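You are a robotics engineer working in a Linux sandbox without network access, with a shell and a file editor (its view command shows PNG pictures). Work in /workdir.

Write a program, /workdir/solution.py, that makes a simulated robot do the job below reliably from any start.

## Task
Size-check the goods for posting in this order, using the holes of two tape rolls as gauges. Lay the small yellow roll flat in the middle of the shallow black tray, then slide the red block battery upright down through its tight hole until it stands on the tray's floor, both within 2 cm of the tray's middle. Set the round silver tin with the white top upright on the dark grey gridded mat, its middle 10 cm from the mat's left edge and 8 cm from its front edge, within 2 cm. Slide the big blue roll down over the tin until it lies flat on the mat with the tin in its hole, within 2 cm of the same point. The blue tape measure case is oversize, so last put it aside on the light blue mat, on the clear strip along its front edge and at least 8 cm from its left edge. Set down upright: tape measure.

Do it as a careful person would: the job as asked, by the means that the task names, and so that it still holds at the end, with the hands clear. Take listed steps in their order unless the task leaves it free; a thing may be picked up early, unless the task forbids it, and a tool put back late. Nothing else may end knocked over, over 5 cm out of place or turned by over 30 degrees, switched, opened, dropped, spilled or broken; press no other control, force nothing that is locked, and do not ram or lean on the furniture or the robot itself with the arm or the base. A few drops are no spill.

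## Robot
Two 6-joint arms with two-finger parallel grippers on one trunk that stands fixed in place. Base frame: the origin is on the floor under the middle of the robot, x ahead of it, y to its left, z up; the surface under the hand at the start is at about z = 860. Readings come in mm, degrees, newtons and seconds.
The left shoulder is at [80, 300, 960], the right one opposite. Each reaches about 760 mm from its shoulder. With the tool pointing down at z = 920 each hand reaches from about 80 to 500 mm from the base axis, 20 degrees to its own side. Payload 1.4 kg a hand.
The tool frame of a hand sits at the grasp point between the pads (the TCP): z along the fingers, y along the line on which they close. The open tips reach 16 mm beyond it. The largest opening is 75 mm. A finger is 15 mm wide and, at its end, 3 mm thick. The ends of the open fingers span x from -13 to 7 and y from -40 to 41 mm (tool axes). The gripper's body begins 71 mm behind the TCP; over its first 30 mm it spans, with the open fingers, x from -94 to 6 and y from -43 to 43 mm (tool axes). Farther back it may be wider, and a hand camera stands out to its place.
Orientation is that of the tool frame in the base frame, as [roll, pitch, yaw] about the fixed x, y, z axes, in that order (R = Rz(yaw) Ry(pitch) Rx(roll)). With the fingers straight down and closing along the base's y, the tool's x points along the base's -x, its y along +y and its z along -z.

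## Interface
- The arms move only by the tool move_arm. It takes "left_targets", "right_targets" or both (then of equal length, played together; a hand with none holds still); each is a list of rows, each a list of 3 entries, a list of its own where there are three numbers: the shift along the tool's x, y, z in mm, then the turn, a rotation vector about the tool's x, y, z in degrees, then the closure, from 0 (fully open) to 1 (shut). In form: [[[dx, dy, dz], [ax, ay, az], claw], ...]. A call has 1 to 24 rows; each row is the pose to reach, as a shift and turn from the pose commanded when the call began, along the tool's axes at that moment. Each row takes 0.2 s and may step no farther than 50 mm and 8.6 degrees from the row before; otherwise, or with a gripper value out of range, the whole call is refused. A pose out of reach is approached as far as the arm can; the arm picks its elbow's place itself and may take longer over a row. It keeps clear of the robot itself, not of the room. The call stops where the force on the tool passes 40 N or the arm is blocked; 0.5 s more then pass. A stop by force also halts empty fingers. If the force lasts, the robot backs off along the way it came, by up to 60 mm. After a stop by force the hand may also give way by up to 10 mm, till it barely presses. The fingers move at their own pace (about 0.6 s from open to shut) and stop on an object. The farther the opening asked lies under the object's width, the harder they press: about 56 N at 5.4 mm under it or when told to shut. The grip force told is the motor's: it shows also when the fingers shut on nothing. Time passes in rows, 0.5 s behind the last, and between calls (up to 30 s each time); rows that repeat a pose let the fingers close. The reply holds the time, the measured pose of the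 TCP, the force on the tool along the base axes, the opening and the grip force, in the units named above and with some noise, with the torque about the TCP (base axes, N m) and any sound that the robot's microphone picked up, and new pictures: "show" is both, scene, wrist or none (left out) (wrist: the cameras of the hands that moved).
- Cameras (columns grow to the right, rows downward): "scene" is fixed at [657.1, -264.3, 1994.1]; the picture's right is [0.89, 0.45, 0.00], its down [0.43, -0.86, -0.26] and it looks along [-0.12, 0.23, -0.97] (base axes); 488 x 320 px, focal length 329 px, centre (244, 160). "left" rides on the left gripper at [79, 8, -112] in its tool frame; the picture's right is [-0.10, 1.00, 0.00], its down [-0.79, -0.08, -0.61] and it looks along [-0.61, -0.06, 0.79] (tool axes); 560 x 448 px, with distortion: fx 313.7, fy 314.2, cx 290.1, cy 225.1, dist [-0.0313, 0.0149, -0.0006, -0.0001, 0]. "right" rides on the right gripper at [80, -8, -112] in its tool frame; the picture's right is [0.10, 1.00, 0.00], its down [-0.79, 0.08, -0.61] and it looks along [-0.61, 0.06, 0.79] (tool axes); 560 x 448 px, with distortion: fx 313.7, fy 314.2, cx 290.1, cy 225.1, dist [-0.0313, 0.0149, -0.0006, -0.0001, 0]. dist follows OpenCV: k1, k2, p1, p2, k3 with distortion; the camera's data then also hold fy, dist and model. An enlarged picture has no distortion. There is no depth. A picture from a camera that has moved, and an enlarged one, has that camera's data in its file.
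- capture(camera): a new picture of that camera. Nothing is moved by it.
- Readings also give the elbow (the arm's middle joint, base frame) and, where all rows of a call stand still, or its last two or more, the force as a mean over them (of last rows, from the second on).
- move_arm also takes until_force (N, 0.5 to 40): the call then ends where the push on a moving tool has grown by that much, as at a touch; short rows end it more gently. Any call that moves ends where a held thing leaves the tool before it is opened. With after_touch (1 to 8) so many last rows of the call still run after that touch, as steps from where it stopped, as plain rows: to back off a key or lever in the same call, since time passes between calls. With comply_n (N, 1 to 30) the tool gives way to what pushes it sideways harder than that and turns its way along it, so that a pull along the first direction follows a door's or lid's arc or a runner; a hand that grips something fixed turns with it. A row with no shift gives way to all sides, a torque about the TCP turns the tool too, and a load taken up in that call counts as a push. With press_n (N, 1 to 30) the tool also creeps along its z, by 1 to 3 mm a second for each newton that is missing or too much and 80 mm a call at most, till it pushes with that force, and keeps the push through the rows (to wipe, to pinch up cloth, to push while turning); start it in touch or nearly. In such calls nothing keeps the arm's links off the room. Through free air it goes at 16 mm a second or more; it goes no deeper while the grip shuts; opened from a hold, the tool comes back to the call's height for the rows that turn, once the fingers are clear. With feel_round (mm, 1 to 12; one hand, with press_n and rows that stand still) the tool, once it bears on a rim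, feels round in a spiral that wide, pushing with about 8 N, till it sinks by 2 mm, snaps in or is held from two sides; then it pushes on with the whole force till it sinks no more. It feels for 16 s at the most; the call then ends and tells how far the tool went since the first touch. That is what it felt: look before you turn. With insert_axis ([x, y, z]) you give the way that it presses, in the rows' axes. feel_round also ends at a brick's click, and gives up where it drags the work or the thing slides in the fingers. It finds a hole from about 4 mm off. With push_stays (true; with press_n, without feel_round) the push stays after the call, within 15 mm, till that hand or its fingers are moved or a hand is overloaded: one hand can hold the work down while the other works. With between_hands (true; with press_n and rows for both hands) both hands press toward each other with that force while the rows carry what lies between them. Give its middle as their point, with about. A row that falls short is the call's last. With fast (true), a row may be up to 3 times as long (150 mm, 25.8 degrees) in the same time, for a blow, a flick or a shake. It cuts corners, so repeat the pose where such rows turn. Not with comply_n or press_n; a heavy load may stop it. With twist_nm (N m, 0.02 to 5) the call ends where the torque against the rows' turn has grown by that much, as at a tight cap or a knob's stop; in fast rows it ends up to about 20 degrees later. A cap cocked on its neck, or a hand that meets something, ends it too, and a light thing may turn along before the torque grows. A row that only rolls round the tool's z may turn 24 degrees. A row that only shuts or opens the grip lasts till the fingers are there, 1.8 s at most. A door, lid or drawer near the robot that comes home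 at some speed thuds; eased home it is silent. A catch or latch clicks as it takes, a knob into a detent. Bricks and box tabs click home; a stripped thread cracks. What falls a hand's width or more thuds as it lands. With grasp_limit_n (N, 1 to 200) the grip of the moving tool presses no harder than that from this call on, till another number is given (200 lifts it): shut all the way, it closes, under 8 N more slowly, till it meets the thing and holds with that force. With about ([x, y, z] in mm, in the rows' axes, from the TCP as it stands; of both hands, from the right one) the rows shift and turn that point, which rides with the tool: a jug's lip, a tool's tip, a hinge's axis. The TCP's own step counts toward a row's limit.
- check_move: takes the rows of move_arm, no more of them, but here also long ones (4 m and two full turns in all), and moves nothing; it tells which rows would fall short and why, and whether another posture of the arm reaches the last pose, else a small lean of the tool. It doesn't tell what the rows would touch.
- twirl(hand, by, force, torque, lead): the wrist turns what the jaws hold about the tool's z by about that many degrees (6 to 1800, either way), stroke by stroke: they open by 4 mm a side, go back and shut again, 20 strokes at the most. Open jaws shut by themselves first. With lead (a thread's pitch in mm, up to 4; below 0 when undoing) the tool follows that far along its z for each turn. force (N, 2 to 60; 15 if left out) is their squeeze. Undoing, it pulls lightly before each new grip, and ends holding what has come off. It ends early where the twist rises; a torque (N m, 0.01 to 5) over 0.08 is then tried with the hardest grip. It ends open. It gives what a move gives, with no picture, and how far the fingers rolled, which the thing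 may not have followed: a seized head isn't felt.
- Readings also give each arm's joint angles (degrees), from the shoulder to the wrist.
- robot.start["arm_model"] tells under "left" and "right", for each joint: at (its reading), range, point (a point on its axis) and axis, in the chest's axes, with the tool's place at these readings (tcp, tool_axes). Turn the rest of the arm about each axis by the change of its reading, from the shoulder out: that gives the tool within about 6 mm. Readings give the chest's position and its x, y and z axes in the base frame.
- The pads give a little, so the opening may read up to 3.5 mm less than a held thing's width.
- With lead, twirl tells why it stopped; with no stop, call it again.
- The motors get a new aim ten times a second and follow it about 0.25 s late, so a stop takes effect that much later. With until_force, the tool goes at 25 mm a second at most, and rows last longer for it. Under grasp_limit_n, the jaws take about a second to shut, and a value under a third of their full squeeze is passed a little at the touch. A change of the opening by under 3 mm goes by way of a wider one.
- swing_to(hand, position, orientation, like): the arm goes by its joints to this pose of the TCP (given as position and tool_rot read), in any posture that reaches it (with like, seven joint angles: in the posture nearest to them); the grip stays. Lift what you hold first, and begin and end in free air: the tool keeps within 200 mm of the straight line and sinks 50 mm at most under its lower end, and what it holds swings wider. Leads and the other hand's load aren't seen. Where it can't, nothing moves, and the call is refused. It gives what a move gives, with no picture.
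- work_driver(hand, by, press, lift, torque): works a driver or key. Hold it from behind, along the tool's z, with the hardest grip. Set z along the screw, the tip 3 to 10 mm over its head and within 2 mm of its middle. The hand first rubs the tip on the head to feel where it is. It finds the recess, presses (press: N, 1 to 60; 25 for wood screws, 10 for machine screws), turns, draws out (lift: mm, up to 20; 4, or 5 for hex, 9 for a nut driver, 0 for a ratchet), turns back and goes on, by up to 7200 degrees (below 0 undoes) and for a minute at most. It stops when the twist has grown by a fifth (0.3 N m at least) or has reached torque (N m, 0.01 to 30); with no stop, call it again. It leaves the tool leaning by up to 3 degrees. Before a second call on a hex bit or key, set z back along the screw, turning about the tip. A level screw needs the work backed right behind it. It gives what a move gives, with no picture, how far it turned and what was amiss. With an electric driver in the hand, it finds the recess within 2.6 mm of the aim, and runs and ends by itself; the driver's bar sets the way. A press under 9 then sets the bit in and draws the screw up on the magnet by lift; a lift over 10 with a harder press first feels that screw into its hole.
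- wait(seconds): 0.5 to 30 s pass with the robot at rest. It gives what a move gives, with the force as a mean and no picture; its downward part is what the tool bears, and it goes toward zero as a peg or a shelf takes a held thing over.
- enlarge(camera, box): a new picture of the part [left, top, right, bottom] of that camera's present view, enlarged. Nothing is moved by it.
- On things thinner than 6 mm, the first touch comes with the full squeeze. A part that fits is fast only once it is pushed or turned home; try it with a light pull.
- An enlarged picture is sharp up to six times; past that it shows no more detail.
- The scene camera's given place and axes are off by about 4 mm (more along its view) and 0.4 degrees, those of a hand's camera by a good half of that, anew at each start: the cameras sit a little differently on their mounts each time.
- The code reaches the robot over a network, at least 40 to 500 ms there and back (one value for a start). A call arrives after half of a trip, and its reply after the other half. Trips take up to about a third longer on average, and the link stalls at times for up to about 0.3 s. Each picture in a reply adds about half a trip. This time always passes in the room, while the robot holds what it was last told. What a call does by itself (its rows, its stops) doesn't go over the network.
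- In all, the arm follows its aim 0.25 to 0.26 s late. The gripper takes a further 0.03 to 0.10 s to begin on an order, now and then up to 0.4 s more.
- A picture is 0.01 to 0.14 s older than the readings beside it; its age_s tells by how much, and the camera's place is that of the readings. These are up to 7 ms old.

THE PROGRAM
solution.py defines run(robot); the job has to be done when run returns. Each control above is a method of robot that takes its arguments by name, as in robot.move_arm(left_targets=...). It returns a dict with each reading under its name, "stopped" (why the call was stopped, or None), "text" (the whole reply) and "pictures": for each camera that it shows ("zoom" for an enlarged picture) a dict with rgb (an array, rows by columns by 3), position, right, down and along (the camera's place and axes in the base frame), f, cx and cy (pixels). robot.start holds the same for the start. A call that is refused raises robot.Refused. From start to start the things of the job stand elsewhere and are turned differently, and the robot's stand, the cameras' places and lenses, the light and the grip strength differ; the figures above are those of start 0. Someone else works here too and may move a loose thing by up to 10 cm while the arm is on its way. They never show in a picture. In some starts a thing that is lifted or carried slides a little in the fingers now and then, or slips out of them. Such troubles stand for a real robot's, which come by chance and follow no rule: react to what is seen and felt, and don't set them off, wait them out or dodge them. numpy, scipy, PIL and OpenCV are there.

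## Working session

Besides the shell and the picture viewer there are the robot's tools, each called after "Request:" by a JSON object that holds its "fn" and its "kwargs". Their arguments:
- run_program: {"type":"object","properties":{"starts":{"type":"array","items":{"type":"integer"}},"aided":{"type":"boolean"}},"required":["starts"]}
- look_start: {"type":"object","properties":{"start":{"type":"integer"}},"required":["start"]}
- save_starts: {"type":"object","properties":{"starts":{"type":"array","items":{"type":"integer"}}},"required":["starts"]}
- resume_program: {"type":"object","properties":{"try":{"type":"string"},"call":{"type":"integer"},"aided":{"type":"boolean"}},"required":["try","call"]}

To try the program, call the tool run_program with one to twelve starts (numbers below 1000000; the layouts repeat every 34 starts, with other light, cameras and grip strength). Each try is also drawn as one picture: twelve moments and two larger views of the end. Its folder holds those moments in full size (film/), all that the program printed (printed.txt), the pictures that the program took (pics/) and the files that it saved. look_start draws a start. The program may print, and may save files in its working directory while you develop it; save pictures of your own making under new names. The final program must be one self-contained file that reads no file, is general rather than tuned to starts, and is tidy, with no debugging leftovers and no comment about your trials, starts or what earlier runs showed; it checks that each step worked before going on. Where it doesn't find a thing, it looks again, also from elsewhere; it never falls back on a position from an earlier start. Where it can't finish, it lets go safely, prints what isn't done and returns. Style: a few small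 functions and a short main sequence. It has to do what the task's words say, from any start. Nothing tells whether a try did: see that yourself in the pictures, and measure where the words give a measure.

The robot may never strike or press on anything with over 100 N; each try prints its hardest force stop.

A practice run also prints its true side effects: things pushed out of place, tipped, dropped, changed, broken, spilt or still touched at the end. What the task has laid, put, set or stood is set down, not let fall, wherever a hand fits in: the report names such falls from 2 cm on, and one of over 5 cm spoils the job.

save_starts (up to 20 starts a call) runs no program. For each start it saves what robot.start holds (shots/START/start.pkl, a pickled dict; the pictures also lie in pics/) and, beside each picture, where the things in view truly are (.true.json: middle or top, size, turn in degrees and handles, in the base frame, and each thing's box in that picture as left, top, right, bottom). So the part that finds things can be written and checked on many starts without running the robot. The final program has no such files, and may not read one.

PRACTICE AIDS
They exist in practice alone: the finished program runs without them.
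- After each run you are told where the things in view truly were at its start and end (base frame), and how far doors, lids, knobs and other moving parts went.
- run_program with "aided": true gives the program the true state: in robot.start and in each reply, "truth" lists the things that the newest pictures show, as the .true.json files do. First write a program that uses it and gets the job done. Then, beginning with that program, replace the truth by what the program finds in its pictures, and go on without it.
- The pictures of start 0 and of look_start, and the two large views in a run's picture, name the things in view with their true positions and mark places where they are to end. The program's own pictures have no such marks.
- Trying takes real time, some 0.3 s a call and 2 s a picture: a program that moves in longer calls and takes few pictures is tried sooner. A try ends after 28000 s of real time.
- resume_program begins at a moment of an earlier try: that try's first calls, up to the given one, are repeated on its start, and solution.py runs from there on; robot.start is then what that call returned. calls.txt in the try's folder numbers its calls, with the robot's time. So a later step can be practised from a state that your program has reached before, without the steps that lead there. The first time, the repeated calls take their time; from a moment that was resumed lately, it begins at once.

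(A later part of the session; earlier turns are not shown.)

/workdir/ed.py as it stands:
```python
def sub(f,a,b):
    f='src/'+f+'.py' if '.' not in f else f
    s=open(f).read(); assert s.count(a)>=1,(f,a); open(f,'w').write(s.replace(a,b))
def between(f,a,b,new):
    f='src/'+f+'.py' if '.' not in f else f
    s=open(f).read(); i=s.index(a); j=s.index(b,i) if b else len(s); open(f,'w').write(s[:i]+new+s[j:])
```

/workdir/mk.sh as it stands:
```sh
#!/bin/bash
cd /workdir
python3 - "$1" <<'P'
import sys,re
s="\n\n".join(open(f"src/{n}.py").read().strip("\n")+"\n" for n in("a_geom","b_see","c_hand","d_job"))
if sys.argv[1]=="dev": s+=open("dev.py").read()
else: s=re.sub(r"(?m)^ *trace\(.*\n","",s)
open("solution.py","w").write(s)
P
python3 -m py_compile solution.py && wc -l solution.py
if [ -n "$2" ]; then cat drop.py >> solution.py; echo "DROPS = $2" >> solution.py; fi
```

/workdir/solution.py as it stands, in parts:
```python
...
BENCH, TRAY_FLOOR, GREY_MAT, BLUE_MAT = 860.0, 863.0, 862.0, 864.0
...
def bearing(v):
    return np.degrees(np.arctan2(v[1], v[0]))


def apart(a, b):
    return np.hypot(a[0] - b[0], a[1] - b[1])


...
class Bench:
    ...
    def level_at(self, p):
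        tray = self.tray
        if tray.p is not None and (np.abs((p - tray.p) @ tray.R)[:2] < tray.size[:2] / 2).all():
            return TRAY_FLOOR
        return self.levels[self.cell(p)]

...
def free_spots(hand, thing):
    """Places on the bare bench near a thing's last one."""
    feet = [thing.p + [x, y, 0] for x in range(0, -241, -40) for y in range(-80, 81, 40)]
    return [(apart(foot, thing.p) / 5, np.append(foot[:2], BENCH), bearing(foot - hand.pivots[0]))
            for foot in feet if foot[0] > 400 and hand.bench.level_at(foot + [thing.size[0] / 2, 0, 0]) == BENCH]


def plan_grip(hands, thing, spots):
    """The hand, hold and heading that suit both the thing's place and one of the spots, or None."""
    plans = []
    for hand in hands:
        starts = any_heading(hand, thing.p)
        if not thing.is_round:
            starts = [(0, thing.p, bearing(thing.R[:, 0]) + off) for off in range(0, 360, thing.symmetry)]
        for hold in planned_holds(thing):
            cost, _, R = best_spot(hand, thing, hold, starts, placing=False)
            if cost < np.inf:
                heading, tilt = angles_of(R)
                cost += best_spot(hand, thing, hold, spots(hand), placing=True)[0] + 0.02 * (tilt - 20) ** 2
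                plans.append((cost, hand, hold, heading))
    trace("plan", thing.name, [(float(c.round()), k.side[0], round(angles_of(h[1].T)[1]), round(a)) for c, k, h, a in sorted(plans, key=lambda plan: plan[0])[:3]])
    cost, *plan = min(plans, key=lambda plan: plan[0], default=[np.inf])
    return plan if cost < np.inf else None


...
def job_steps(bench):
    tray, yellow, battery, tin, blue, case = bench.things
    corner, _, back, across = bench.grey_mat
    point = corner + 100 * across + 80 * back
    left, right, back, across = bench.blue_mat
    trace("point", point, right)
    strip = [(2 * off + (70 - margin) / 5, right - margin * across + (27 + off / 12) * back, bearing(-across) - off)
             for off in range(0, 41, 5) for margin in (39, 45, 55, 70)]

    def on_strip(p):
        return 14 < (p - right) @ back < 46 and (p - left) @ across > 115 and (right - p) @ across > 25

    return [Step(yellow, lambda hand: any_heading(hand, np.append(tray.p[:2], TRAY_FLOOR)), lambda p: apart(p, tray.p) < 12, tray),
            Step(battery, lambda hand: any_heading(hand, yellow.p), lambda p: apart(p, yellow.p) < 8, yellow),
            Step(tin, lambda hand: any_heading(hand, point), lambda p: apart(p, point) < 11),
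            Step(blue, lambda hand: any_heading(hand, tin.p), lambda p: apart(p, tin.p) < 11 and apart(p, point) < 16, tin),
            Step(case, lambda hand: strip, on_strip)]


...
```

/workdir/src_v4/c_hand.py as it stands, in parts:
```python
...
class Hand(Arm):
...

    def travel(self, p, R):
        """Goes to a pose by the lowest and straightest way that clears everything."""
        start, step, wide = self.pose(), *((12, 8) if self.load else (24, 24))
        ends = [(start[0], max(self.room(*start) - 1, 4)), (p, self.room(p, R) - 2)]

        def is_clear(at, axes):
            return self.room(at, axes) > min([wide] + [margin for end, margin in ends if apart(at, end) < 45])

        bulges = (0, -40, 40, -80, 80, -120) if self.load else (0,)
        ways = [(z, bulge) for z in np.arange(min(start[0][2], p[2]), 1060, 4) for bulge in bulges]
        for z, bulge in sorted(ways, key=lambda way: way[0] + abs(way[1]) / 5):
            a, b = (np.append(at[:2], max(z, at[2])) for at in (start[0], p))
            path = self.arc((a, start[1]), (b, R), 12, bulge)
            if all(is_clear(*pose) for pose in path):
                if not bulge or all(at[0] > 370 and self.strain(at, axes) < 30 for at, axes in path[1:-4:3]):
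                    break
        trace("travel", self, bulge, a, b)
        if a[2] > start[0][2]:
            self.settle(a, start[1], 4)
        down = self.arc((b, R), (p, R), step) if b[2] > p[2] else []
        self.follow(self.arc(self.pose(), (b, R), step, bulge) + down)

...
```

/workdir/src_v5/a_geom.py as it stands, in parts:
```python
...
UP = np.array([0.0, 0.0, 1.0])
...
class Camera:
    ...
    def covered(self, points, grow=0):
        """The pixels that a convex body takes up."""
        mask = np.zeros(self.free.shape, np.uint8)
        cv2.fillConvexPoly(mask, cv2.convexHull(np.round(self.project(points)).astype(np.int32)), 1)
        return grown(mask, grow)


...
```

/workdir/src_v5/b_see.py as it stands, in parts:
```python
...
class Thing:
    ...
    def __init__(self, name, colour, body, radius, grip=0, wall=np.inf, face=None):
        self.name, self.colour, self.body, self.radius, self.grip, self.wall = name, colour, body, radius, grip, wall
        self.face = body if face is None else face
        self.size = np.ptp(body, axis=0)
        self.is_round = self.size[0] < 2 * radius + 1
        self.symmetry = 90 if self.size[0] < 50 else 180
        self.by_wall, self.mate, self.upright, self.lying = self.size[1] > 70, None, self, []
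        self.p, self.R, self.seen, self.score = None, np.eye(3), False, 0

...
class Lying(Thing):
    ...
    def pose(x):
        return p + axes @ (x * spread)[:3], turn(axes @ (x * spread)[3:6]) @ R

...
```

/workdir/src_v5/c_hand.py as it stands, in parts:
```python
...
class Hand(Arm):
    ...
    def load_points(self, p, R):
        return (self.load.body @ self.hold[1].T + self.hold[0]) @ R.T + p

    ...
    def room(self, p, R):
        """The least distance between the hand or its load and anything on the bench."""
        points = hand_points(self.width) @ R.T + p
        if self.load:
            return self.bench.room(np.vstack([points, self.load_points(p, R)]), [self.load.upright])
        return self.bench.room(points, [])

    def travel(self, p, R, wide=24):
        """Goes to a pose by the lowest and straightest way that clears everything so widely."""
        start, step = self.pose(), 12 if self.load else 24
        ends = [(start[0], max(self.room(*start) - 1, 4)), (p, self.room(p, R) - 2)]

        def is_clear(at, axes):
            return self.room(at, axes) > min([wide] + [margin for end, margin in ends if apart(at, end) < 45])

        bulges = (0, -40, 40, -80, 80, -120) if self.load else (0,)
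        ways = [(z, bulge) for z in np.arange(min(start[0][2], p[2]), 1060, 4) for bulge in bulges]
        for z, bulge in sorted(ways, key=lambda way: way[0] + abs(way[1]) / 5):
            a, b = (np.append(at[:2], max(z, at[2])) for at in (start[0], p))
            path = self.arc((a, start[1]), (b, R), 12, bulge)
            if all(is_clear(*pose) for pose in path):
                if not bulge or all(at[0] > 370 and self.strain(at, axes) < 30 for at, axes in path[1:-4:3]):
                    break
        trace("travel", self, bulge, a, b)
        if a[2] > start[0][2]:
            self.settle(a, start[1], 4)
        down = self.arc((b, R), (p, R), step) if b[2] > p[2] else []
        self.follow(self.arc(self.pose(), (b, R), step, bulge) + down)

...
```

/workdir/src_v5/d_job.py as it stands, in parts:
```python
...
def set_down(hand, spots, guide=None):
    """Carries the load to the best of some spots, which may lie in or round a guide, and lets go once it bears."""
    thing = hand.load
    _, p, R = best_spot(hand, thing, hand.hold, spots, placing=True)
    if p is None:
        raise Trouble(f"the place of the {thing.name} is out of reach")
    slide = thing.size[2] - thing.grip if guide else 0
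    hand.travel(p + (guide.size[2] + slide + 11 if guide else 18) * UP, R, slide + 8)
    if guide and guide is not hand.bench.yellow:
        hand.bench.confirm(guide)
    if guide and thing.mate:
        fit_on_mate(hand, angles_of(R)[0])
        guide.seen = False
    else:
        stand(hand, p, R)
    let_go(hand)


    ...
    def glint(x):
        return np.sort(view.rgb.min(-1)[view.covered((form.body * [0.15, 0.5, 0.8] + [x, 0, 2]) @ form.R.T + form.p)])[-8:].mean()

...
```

Request:
{"fn": "run_program", "kwargs": {"starts": [56,70,72,73], "aided": true}}

```text
start 56: the program ran to its end; ended at 399 s after 236 calls; force stops 0; side effects: block battery tipped; block battery was dropped, not set down; block battery was let fall 9 cm into its place; picture: runs/025_start56/film.png
truly, at the start (base frame, mm): insulating tape middle [479.0, -190.0, 869.0], turned -105.0 degrees; antistatic tray top [480.0, -60.0, 863.0], turned -90.0 degrees; block battery middle [500.0, -355.0, 884.0], turned 113.0 degrees; alcohol pad tin middle [506.0, 283.0, 871.0], turned -90.0 degrees; gridded bench mat middle [794.0, 13.0, 861.0], turned -90.0 degrees; masking tape middle [463.0, 133.0, 872.0], turned 122.0 degrees; tape measure middle [448.0, -288.0, 893.0], turned 146.0 degrees; blue mat front top [627.0, -75.0, 864.0], turned -90.0 degrees; supply lead plug middle [638.0, 350.0, 863.0], turned -90.0 degrees; antistatic tray middle [480.0, -60.0, 871.0], turned -90.0 degrees; fine screwdriver middle [571.0, -426.0, 865.0], turned 92.0 degrees; antistatic brush middle [590.0, 570.0, 868.0], turned 0.0 degrees; supply lead middle [716.0, 449.0, 863.0]; solder reel middle [642.0, -455.0, 873.0], turned -90.0 degrees; four-port controller board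 middle [676.0, 26.0, 882.0], turned -90.0 degrees; blue audio board middle [635.0, 632.0, 865.0], turned -98.0 degrees
truly, at the end (base frame, mm): insulating tape middle [478.0, -58.0, 873.0], turned -150.0 degrees; antistatic tray top [480.0, -60.0, 863.0], turned -90.0 degrees; block battery middle [330.0, -41.0, 873.0], turned 25.0 degrees; alcohol pad tin middle [650.0, 212.0, 873.0], turned -96.0 degrees; gridded bench mat middle [794.0, 13.0, 861.0], turned -90.0 degrees; masking tape middle [647.0, 214.0, 874.0], turned 155.0 degrees; tape measure middle [632.0, -178.0, 897.0], turned -118.0 degrees; blue mat front top [627.0, -75.0, 864.0], turned -90.0 degrees; cleaning cloth middle [418.0, 718.0, 861.0], its own corners [[332.0, 793.0, 861.0], [343.0, 636.0, 861.0], [500.0, 645.0, 861.0], [489.0, 802.0, 861.0]], 100% lying open
truly, parts that move: disc hub turns from 0 (shut) to 360 (open) degrees: -0 at the start, -0 to -0 on the way, -0 at the end; lens sled slides from 0 (shut) to 11 (open) mm: 0 at the start, 0 to 0 on the way, 0 at the end; fan rotor turns from 0 (shut) to 360 (open) degrees: 0 at the start, 0 to 0 on the way, 0 at the end; reset lever turns from 0 (shut) to 22 (open) degrees: -0 at the start, -0 to -0 on the way, -0 at the end; fan push switch slides from 0 (shut) to 3 (open) mm: -0 at the start, -0 to -0 on the way, -0 at the end
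67 DROP battery at 110 height 87
73 tipped
150 the blue roll does not seem to be where it was
236 not in place: battery
calls 236 clock 395.9 cpu 104

start 70: the program ran to its end; ended at 535 s after 374 calls; force stops 0; side effects: none; picture: runs/025_start70/film.png
truly, at the start (base frame, mm): insulating tape middle [550.0, -167.0, 869.0], turned 46.0 degrees; antistatic tray top [530.0, -10.0, 863.0], turned -90.0 degrees; block battery middle [582.0, -271.0, 884.0], turned 106.0 degrees; alcohol pad tin middle [568.0, 324.0, 871.0], turned -25.0 degrees; gridded bench mat middle [844.0, 63.0, 861.0], turned -90.0 degrees; masking tape middle [518.0, 195.0, 872.0], turned -68.0 degrees; tape measure middle [526.0, -355.0, 893.0], turned 126.0 degrees; blue mat front top [677.0, -25.0, 864.0], turned -90.0 degrees; fine screwdriver middle [621.0, -376.0, 865.0], turned 92.0 degrees; fine screwdriver middle [638.0, -380.0, 865.0], turned 90.0 degrees; fine screwdriver middle [655.0, -384.0, 865.0], turned 88.0 degrees; supply lead plug middle [688.0, 400.0, 863.0], turned -90.0 degrees; antistatic tray middle [530.0, -10.0, 871.0], turned -90.0 degrees; green test board middle [735.0, -335.0, 865.0], turned -86.0 degrees; four-port controller board middle [726.0, 76.0, 882.0], turned -90.0 degrees; antistatic brush middle [640.0, 620.0, 868.0], turned 0.0 degrees
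truly, at the end (base frame, mm): insulating tape middle [535.0, -6.0, 873.0], turned 46.0 degrees; antistatic tray top [530.0, -10.0, 863.0], turned -90.0 degrees; block battery middle [535.0, -5.0, 888.0], turned -148.0 degrees; alcohol pad tin middle [698.0, 265.0, 873.0], turned -45.0 degrees; gridded bench mat middle [844.0, 63.0, 861.0], turned -90.0 degrees; masking tape middle [700.0, 263.0, 874.0], turned -77.0 degrees; tape measure middle [683.0, -122.0, 898.0], turned -128.0 degrees; blue mat front top [677.0, -25.0, 864.0], turned -90.0 degrees; cleaning cloth middle [468.0, 768.0, 861.0], its own corners [[382.0, 843.0, 861.0], [393.0, 686.0, 861.0], [550.0, 695.0, 861.0], [539.0, 852.0, 861.0]], 100% lying open
truly, parts that move: disc hub turns from 0 (shut) to 360 (open) degrees: -0 at the start, -0 to -0 on the way, -0 at the end; fan push switch slides from 0 (shut) to 3 (open) mm: -0 at the start, -0 to -0 on the way, -0 at the end; lens sled slides from 0 (shut) to 11 (open) mm: 0 at the start, 0 to 0 on the way, 0 at the end; fan rotor turns from 0 (shut) to 360 (open) degrees: 0 at the start, 0 to 0 on the way, 0 at the end; reset lever turns from 0 (shut) to 22 (open) degrees: -0 at the start, -0 to -0 on the way, -0 at the end
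70 DROP battery at 107 height 50
76 tipped
374 all things are in place
calls 374 clock 533.7 cpu 105

start 72: the program ran to its end; ended at 618 s after 461 calls; force stops 0; side effects: none; picture: runs/025_start72/film.png
truly, at the start (base frame, mm): insulating tape middle [485.0, -222.0, 869.0], turned -106.0 degrees; antistatic tray top [480.0, -60.0, 863.0], turned -90.0 degrees; block battery middle [551.0, -206.0, 884.0], turned 16.0 degrees; alcohol pad tin middle [480.0, 287.0, 871.0], turned -70.0 degrees; gridded bench mat middle [794.0, 13.0, 861.0], turned -90.0 degrees; masking tape middle [478.0, 139.0, 872.0], turned 97.0 degrees; tape measure middle [455.0, -442.0, 893.0], turned -70.0 degrees; blue mat front top [627.0, -75.0, 864.0], turned -90.0 degrees; fine screwdriver middle [571.0, -426.0, 865.0], turned 92.0 degrees; fine screwdriver middle [588.0, -430.0, 865.0], turned 90.0 degrees; antistatic tray middle [480.0, -60.0, 871.0], turned -90.0 degrees; fine screwdriver middle [605.0, -434.0, 865.0], turned 88.0 degrees; solder reel middle [642.0, -455.0, 873.0], turned -90.0 degrees; green test board middle [685.0, -385.0, 865.0], turned -86.0 degrees; antistatic brush middle [590.0, 570.0, 868.0], turned 0.0 degrees; card loader board middle [690.0, -113.0, 882.0], turned -88.0 degrees
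truly, at the end (base frame, mm): insulating tape middle [486.0, -57.0, 873.0], turned -102.0 degrees; antistatic tray top [481.0, -60.0, 863.0], turned -90.0 degrees; block battery middle [487.0, -56.0, 888.0], turned 30.0 degrees; alcohol pad tin middle [651.0, 213.0, 873.0], turned -77.0 degrees; gridded bench mat middle [794.0, 13.0, 861.0], turned -90.0 degrees; masking tape middle [649.0, 208.0, 874.0], turned 113.0 degrees; tape measure middle [631.0, -169.0, 897.0], turned 71.0 degrees; blue mat front top [627.0, -75.0, 864.0], turned -90.0 degrees; cleaning cloth middle [418.0, 718.0, 861.0], its own corners [[332.0, 793.0, 861.0], [343.0, 636.0, 861.0], [500.0, 645.0, 861.0], [489.0, 802.0, 861.0]], 100% lying open
truly, parts that move: disc hub turns from 0 (shut) to 360 (open) degrees: -0 at the start, -0 to -0 on the way, -0 at the end; reset lever turns from 0 (shut) to 22 (open) degrees: -0 at the start, -0 to -0 on the way, -0 at the end; fan push switch slides from 0 (shut) to 3 (open) mm: -0 at the start, -0 to -0 on the way, -0 at the end; fan rotor turns from 0 (shut) to 360 (open) degrees: 0 at the start, 0 to 0 on the way, 0 at the end
80 DROP battery at 83 height 44
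86 tipped
353 the blue roll does not seem to be where it was
461 all things are in place
calls 461 clock 615.8 cpu 118

start 73: the program ran to its end; ended at 524 s after 320 calls; force stops 0; side effects: none; picture: runs/025_start73/film.png
truly, at the start (base frame, mm): insulating tape middle [532.0, -158.0, 869.0], turned -97.0 degrees; antistatic tray top [480.0, -10.0, 863.0], turned -90.0 degrees; block battery middle [442.0, -141.0, 884.0], turned -67.0 degrees; alcohol pad tin middle [483.0, 346.0, 871.0], turned -163.0 degrees; gridded bench mat middle [794.0, 63.0, 861.0], turned -90.0 degrees; masking tape middle [505.0, 195.0, 872.0], turned -6.0 degrees; tape measure middle [494.0, -372.0, 893.0], turned 113.0 degrees; blue mat front top [627.0, -25.0, 864.0], turned -90.0 degrees; fine screwdriver middle [571.0, -376.0, 865.0], turned 92.0 degrees; fine screwdriver middle [588.0, -380.0, 865.0], turned 90.0 degrees; fine screwdriver middle [605.0, -384.0, 865.0], turned 88.0 degrees; supply lead plug middle [638.0, 400.0, 863.0], turned -90.0 degrees; solder reel middle [642.0, -405.0, 873.0], turned -90.0 degrees; green test board middle [685.0, -335.0, 865.0], turned -86.0 degrees; antistatic tray middle [480.0, -10.0, 871.0], turned -90.0 degrees; reset lever middle [670.0, 129.0, 894.0], turned to -0.0 degrees (shut 0.0, open 22.0)
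truly, at the end (base frame, mm): insulating tape middle [479.0, -7.0, 873.0], turned -94.0 degrees; antistatic tray top [480.0, -10.0, 863.0], turned -90.0 degrees; block battery middle [479.0, -6.0, 888.0], turned -146.0 degrees; alcohol pad tin middle [648.0, 260.0, 873.0], turned -173.0 degrees; gridded bench mat middle [794.0, 63.0, 861.0], turned -90.0 degrees; masking tape middle [647.0, 265.0, 874.0], turned 16.0 degrees; tape measure middle [630.0, -120.0, 897.0], turned -108.0 degrees; blue mat front top [627.0, -25.0, 864.0], turned -90.0 degrees; cleaning cloth middle [418.0, 768.0, 861.0], its own corners [[332.0, 843.0, 861.0], [343.0, 686.0, 861.0], [500.0, 695.0, 861.0], [489.0, 852.0, 861.0]], 100% lying open
truly, parts that move: reset lever turns from 0 (shut) to 22 (open) degrees: -0 at the start, -0 to -0 on the way, -0 at the end; disc hub turns from 0 (shut) to 360 (open) degrees: -0 at the start, -0 to -0 on the way, -0 at the end; lens sled slides from 0 (shut) to 11 (open) mm: 0 at the start, 0 to 0 on the way, 0 at the end; fan push switch slides from 0 (shut) to 3 (open) mm: -0 at the start, -0 to -0 on the way, -0 at the end; fan rotor turns from 0 (shut) to 360 (open) degrees: 0 at the start, 0 to 0 on the way, 0 at the end
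71 DROP battery at 124 height 47
77 tipped
320 all things are in place
calls 320 clock 519.8 cpu 94
```

```bash
cd /workdir; python3 - <<'E'
from ed import *
sub('c_hand','''    def travel(self, p, R, wide=24):
        """Goes to a pose by the lowest and straightest way that clears everything so widely."""
        start, step = self.pose(), 12 if self.load else 24
''','''    def travel(self, p, R):
        """Goes to a pose by the lowest and straightest way that clears everything."""
        start, step, wide = self.pose(), *((12, 8) if self.load else (24, 24))
''')
sub('c_hand','''"""The least distance between the hand or its load and anything on the bench."""''','''"""The least distance between the hand or its load, should that slide down, and anything on the bench."""''')
sub('c_hand','''np.vstack([points, self.load_points(p, R)]), [self.load.upright])''','''np.vstack([points, self.load_points(p - self.load.slide * UP, R)]), [self.load.upright])''')
sub('d_job','''    slide = thing.size[2] - thing.grip if guide else 0
    hand.travel(p + (guide.size[2] + slide + 11 if guide else 18) * UP, R, slide + 8)
''','''    hand.travel(p + (guide.size[2] + thing.slide + 11 if guide else 18) * UP, R)
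''')
sub('b_see','''        self.is_round = self.size[0] < 2 * radius + 1
''','''        self.is_round, self.slide = self.size[0] < 2 * radius + 1, min(self.size[2] - grip, 10)
''')
E
awk '$1>72 && $1<125' runs/025_start56/trace.txt | grep "toppled\|effort\|PRINT\|plan \|find batt" | cut -c1-130; for r in 70 72 73; do grep "toppled\|effort" runs/025_start$r/trace.txt | cut -c1-60 | tr '\n' ';'; echo; done
```

```text
  73 PRINT tipped
  87 find battery 0.42 [333.9 -51.5 860. ] 172 map-true [  3.9 -10.5   0. ] yaw 25.0 tilt 90
  97 find battery 0.52 [324.  -50.6 860. ] 162 map-true [-6.  -9.6  0. ] yaw 25.0 tilt 90
  97 find battery 0.83 [325.4 -47.4 860. ] -19 map-true [-4.6 -6.4  0. ] yaw 25.0 tilt 90
  97 find battery 0.43 [333.8 -51.7 860. ] -6 map-true [  3.8 -10.7   0. ] yaw 25.0 tilt 90
 103 find battery 0.00 [ 498.3 -184.5  860. ] -5 map-true [ 168.3 -143.5    0. ] yaw 25.0 tilt 90
 103 find battery 0.78 [328.2 -48.9 860. ] 162 map-true [-1.8 -7.9  0. ] yaw 25.0 tilt 90
 103 find battery 0.65 [330.9 -46.1 860. ] 157 map-true [ 0.9 -5.1  0. ] yaw 25.0 tilt 90
 103 toppled 1 [325.4 -47.4 860. ] 161.4703975626415
 103 effort left inf
 103 plan battery [(inf, 'l', 10, -19), (inf, 'l', 15, -19), (inf, 'l', 20, -19)]
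 113 find battery 0.43 [333.6 -51.7 860. ] -6 map-true [  3.6 -10.7   0. ] yaw 25.0 tilt 90
 113 plan tin [(8.0, 'l', 40, -3), (13.0, 'l', 45, -3), (19.0, 'l', 50, -3)]
 105 toppled 2 [ 592.6 -146.7  860. ] 97.9248194023403; 105 effort right 345.1161874173804; 172 toppled 2 [ 594.1 -145.5  860. ] 15.42740796852268; 172 effort right 0.08147494792599136; 221 toppled 0 [ 476.4 -144.1  860. ] 18.566709570432312;
 121 toppled 1 [ 562.8 -159.9  860. ] 145.6246617972414; 121 effort left inf; 177 toppled 1 [ 487.  -202.6  860. ] 104.18780865821978; 177 effort right 12.33959135989976; 243 toppled 0 [ 482.8 -188.7  860. ] -80.30088962922719;
 106 toppled 2 [ 478.3 -206.3  860. ] 78.77870012272186; 106 effort right 88.91271195203782; 157 toppled 0 [ 480.2 -164.7  860. ] -162.32635123187015;
```

```bash
cd /workdir; python3 - <<'E'
from ed import *
between('d_job','''    feet = [thing.p + [x, y, 0]''','def plan_grip','''    feet = [np.array([x, thing.p[1] + y, BENCH]) for x in range(410, 571, 40) for y in range(-120, 121, 40)]
    return [(apart(foot, thing.p) / 5, foot, bearing(foot - hand.pivots[0]))
            for foot in feet if hand.bench.level_at(foot + [thing.size[0] / 2, 0, 0]) == BENCH]


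''')
sub('d_job','''    def on_strip(p):''','''    def in_tray(p):
        return apart(p, tray.p) < (17 if battery.seen and apart(p, battery.p) < 8 else 12)

    def on_strip(p):''')
sub('d_job','TRAY_FLOOR)), lambda p: apart(p, tray.p) < 12, tray)','TRAY_FLOOR)), in_tray, tray)')
E
./mk.sh final; awk 'length>130' solution.py | wc -l; python3 -m pyflakes solution.py 2>&1 | head -5; sed -n '/^def toppled/,$p' solution.py
```

```text
1156 solution.py
1
python3.13: No module named pyflakes
def toppled(hands, thing):
    """The form in which a thing lies on a side, if that fits the scene camera's and a hand's picture best."""
    bench, forms = hands[0].bench, [copy.copy(thing), *thing.lying]
    for form in forms:
        form.p = thing.p
    view = bench.survey(forms)
    camera = picture_of(hands, max(forms, key=lambda form: form.score).p)

    def agreement(form):
        probe = copy.copy(form)
        find(camera, probe, bench, within=130)
        return form.score + probe.score - apart(form.p, probe.p) / 20

    def glint(x):
        return np.sort(view.rgb.min(-1)[view.covered((form.body * [0.15, 0.5, 0.8] + [x, 0, 2]) @ form.R.T + form.p)])[-8:].mean()

    form = max(forms, key=agreement)
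    if thing is bench.battery and glint(23) > glint(-23):
        form.R = turn(180 * UP) @ form.R
    return form if form in thing.lying and form.score > 0.5 else None


def stand_up(hands, lying):
    """Takes a toppled thing from its top end and swings it upright, or else turns it for that; tells whether it could."""
    hold, facing = planned_holds(lying, [50])[0], bearing(lying.R[:, 0])

    def spots(hand):
        return [(cost, foot, way + off) for cost, foot, way in free_spots(hand, lying) for off in range(-90, 91, 45)]

    def effort(hand, foot=lying.p, heading=facing):
        return best_spot(hand, lying, hold, [(0, foot, heading)], placing=False)[0]

    hand = min(hands, key=effort)
    if effort(hand) < 250:
        pick_up(hand, lying, hold, facing)
        hand.rise(25)
        (foot, axes), (shift, twist) = hand.hold, lying.tipped
        hand.load, hand.hold = lying.upright, (foot + axes @ shift, axes @ twist)
        set_down(hand, spots(hand))
    elif plan := plan_grip(hands, lying, spots):
        hand, _, heading = plan
        pick_up(hand, lying, *plan[1:])
        set_down(hand, [(cost + effort(hand, foot, way + facing - heading), foot, way) for cost, foot, way in spots(hand)])
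    else:
        return False
    hand.park()
    return True


# ---------------------------------------------------------------- the job

class Step:
    """A thing to be put on one of some spots, and the test of its being there."""

    def __init__(self, thing, spots, is_there, guide=None):
        self.thing, self.spots, self.is_there, self.guide, self.tries = thing, spots, is_there, guide, 9
        self.needs, self.upset = [thing, guide] if guide else [thing], False

    def done(self):
        return not self.upset and all(thing.seen for thing in self.needs) and self.is_there(self.thing.p)

    def attempt(self, hands):
        """Moves the thing once: to its place, or first onto the bare bench if it lies askew or no grip suits both places.

        A roll with no room for the jaws round it is taken by its wall next time.
        """
        ways = [(self.spots, self.guide), (lambda hand: free_spots(hand, self.thing), None)]
        for spots, guide in ways[1:] if self.guide and self.thing.overlaps(self.guide) else ways:
            plan = plan_grip(hands, self.thing, spots)
            if plan:
                pick_up(plan[0], self.thing, *plan[1:])
                set_down(plan[0], spots(plan[0]), guide)
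                return plan[0].park()
        if self.thing.wall == np.inf or self.thing.by_wall:
            self.tries = 0
        else:
            self.thing.by_wall = True


def job_steps(bench):
    tray, yellow, battery, tin, blue, case = bench.things
    corner, _, back, across = bench.grey_mat
    point = corner + 100 * across + 80 * back
    left, right, back, across = bench.blue_mat
    strip = [(2 * off + (70 - margin) / 5, right - margin * across + (27 + off / 12) * back, bearing(-across) - off)
             for off in range(0, 41, 5) for margin in (39, 45, 55, 70)]

    def in_tray(p):
        return apart(p, tray.p) < (17 if battery.seen and apart(p, battery.p) < 8 else 12)

    def on_strip(p):
        return 14 < (p - right) @ back < 46 and (p - left) @ across > 115 and (right - p) @ across > 25

    return [Step(yellow, lambda hand: any_heading(hand, np.append(tray.p[:2], TRAY_FLOOR)), in_tray, tray),
            Step(battery, lambda hand: any_heading(hand, yellow.p), lambda p: apart(p, yellow.p) < 8, yellow),
            Step(tin, lambda hand: any_heading(hand, point), lambda p: apart(p, point) < 11),
            Step(blue, lambda hand: any_heading(hand, tin.p), lambda p: apart(p, tin.p) < 11 and apart(p, point) < 16, tin),
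            Step(case, lambda hand: strip, on_strip)]


def work_on(step, hands):
    """Stands an upset thing up, or finds what a step needs and has a go at it; then looks at the whole bench again."""
    step.tries -= 1
    try:
        if step.upset and (lying := toppled(hands, step.thing)):
            if not stand_up(hands, lying):
                step.tries = 0
        else:
            step.upset = False
            search(hands, step.needs)
            if not all(thing.seen for thing in step.needs):
                step.tries -= 3
            elif not step.done():
                step.attempt(hands)
    except Trouble as trouble:
        print(trouble)
        step.upset = bool(step.thing.lying) and step.thing.p is not None
        for hand in hands:
            if hand.pose()[0][0] > 250:
                clear_hand(hand)
    hands[0].bench.survey(hands[0].bench.things)


def map_bench(robot, hands):
    """Parks the hands and maps the bench; a hand looks at the tape measure's place if the scene camera cannot."""
    for _ in range(3):
        try:
            for hand in hands:
                hand.park()
            hands[0].bench = hands[1].bench = bench = Bench(robot)
            unseen = bench.hidden_round(bench.blue_mat[1], 150)
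            if unseen.any():
                bench.fill_in(picture_of(hands, bench.blue_mat[1]), unseen)
            return bench
        except Trouble as trouble:
            print(trouble)


def run(robot):
    hands = [Hand(robot, "left"), Hand(robot, "right")]
    bench = map_bench(robot, hands)
    if bench is None:
        return print("nothing is done: the bench could not be mapped")
    steps = job_steps(bench)
    while open_steps := [step for step in steps if step.tries > 0 and not step.done()]:
        work_on(open_steps[0], hands)
    undone = [step.thing.name for step in steps if not step.done()]
    print("not in place: " + ", ".join(undone) if undone else "all things are in place")
```

```bash
cd /workdir; python3 - <<'E'
from ed import *
between('d_job','''    def glint(x):''','''    form = max(forms, key=agreement)''','')
sub('d_job','glint(23) > glint(-23)','glint(view, form, 23) > glint(view, form, -23)')
sub('d_job','''def toppled(hands, thing):''','''def glint(view, battery, x):
    """How bright the brightest spot is at an end of the lying battery; its terminals outshine its foot."""
    end = (battery.body * [0.15, 0.5, 0.8] + [x, 0, 2]) @ battery.R.T + battery.p
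    return np.sort(view.rgb.min(-1)[view.covered(end)])[-8:].mean()


def toppled(hands, thing):''')
E
rm -rf src_v5; cp -r src src_v5; ./mk.sh dev
```

```text
1298 solution.py
```

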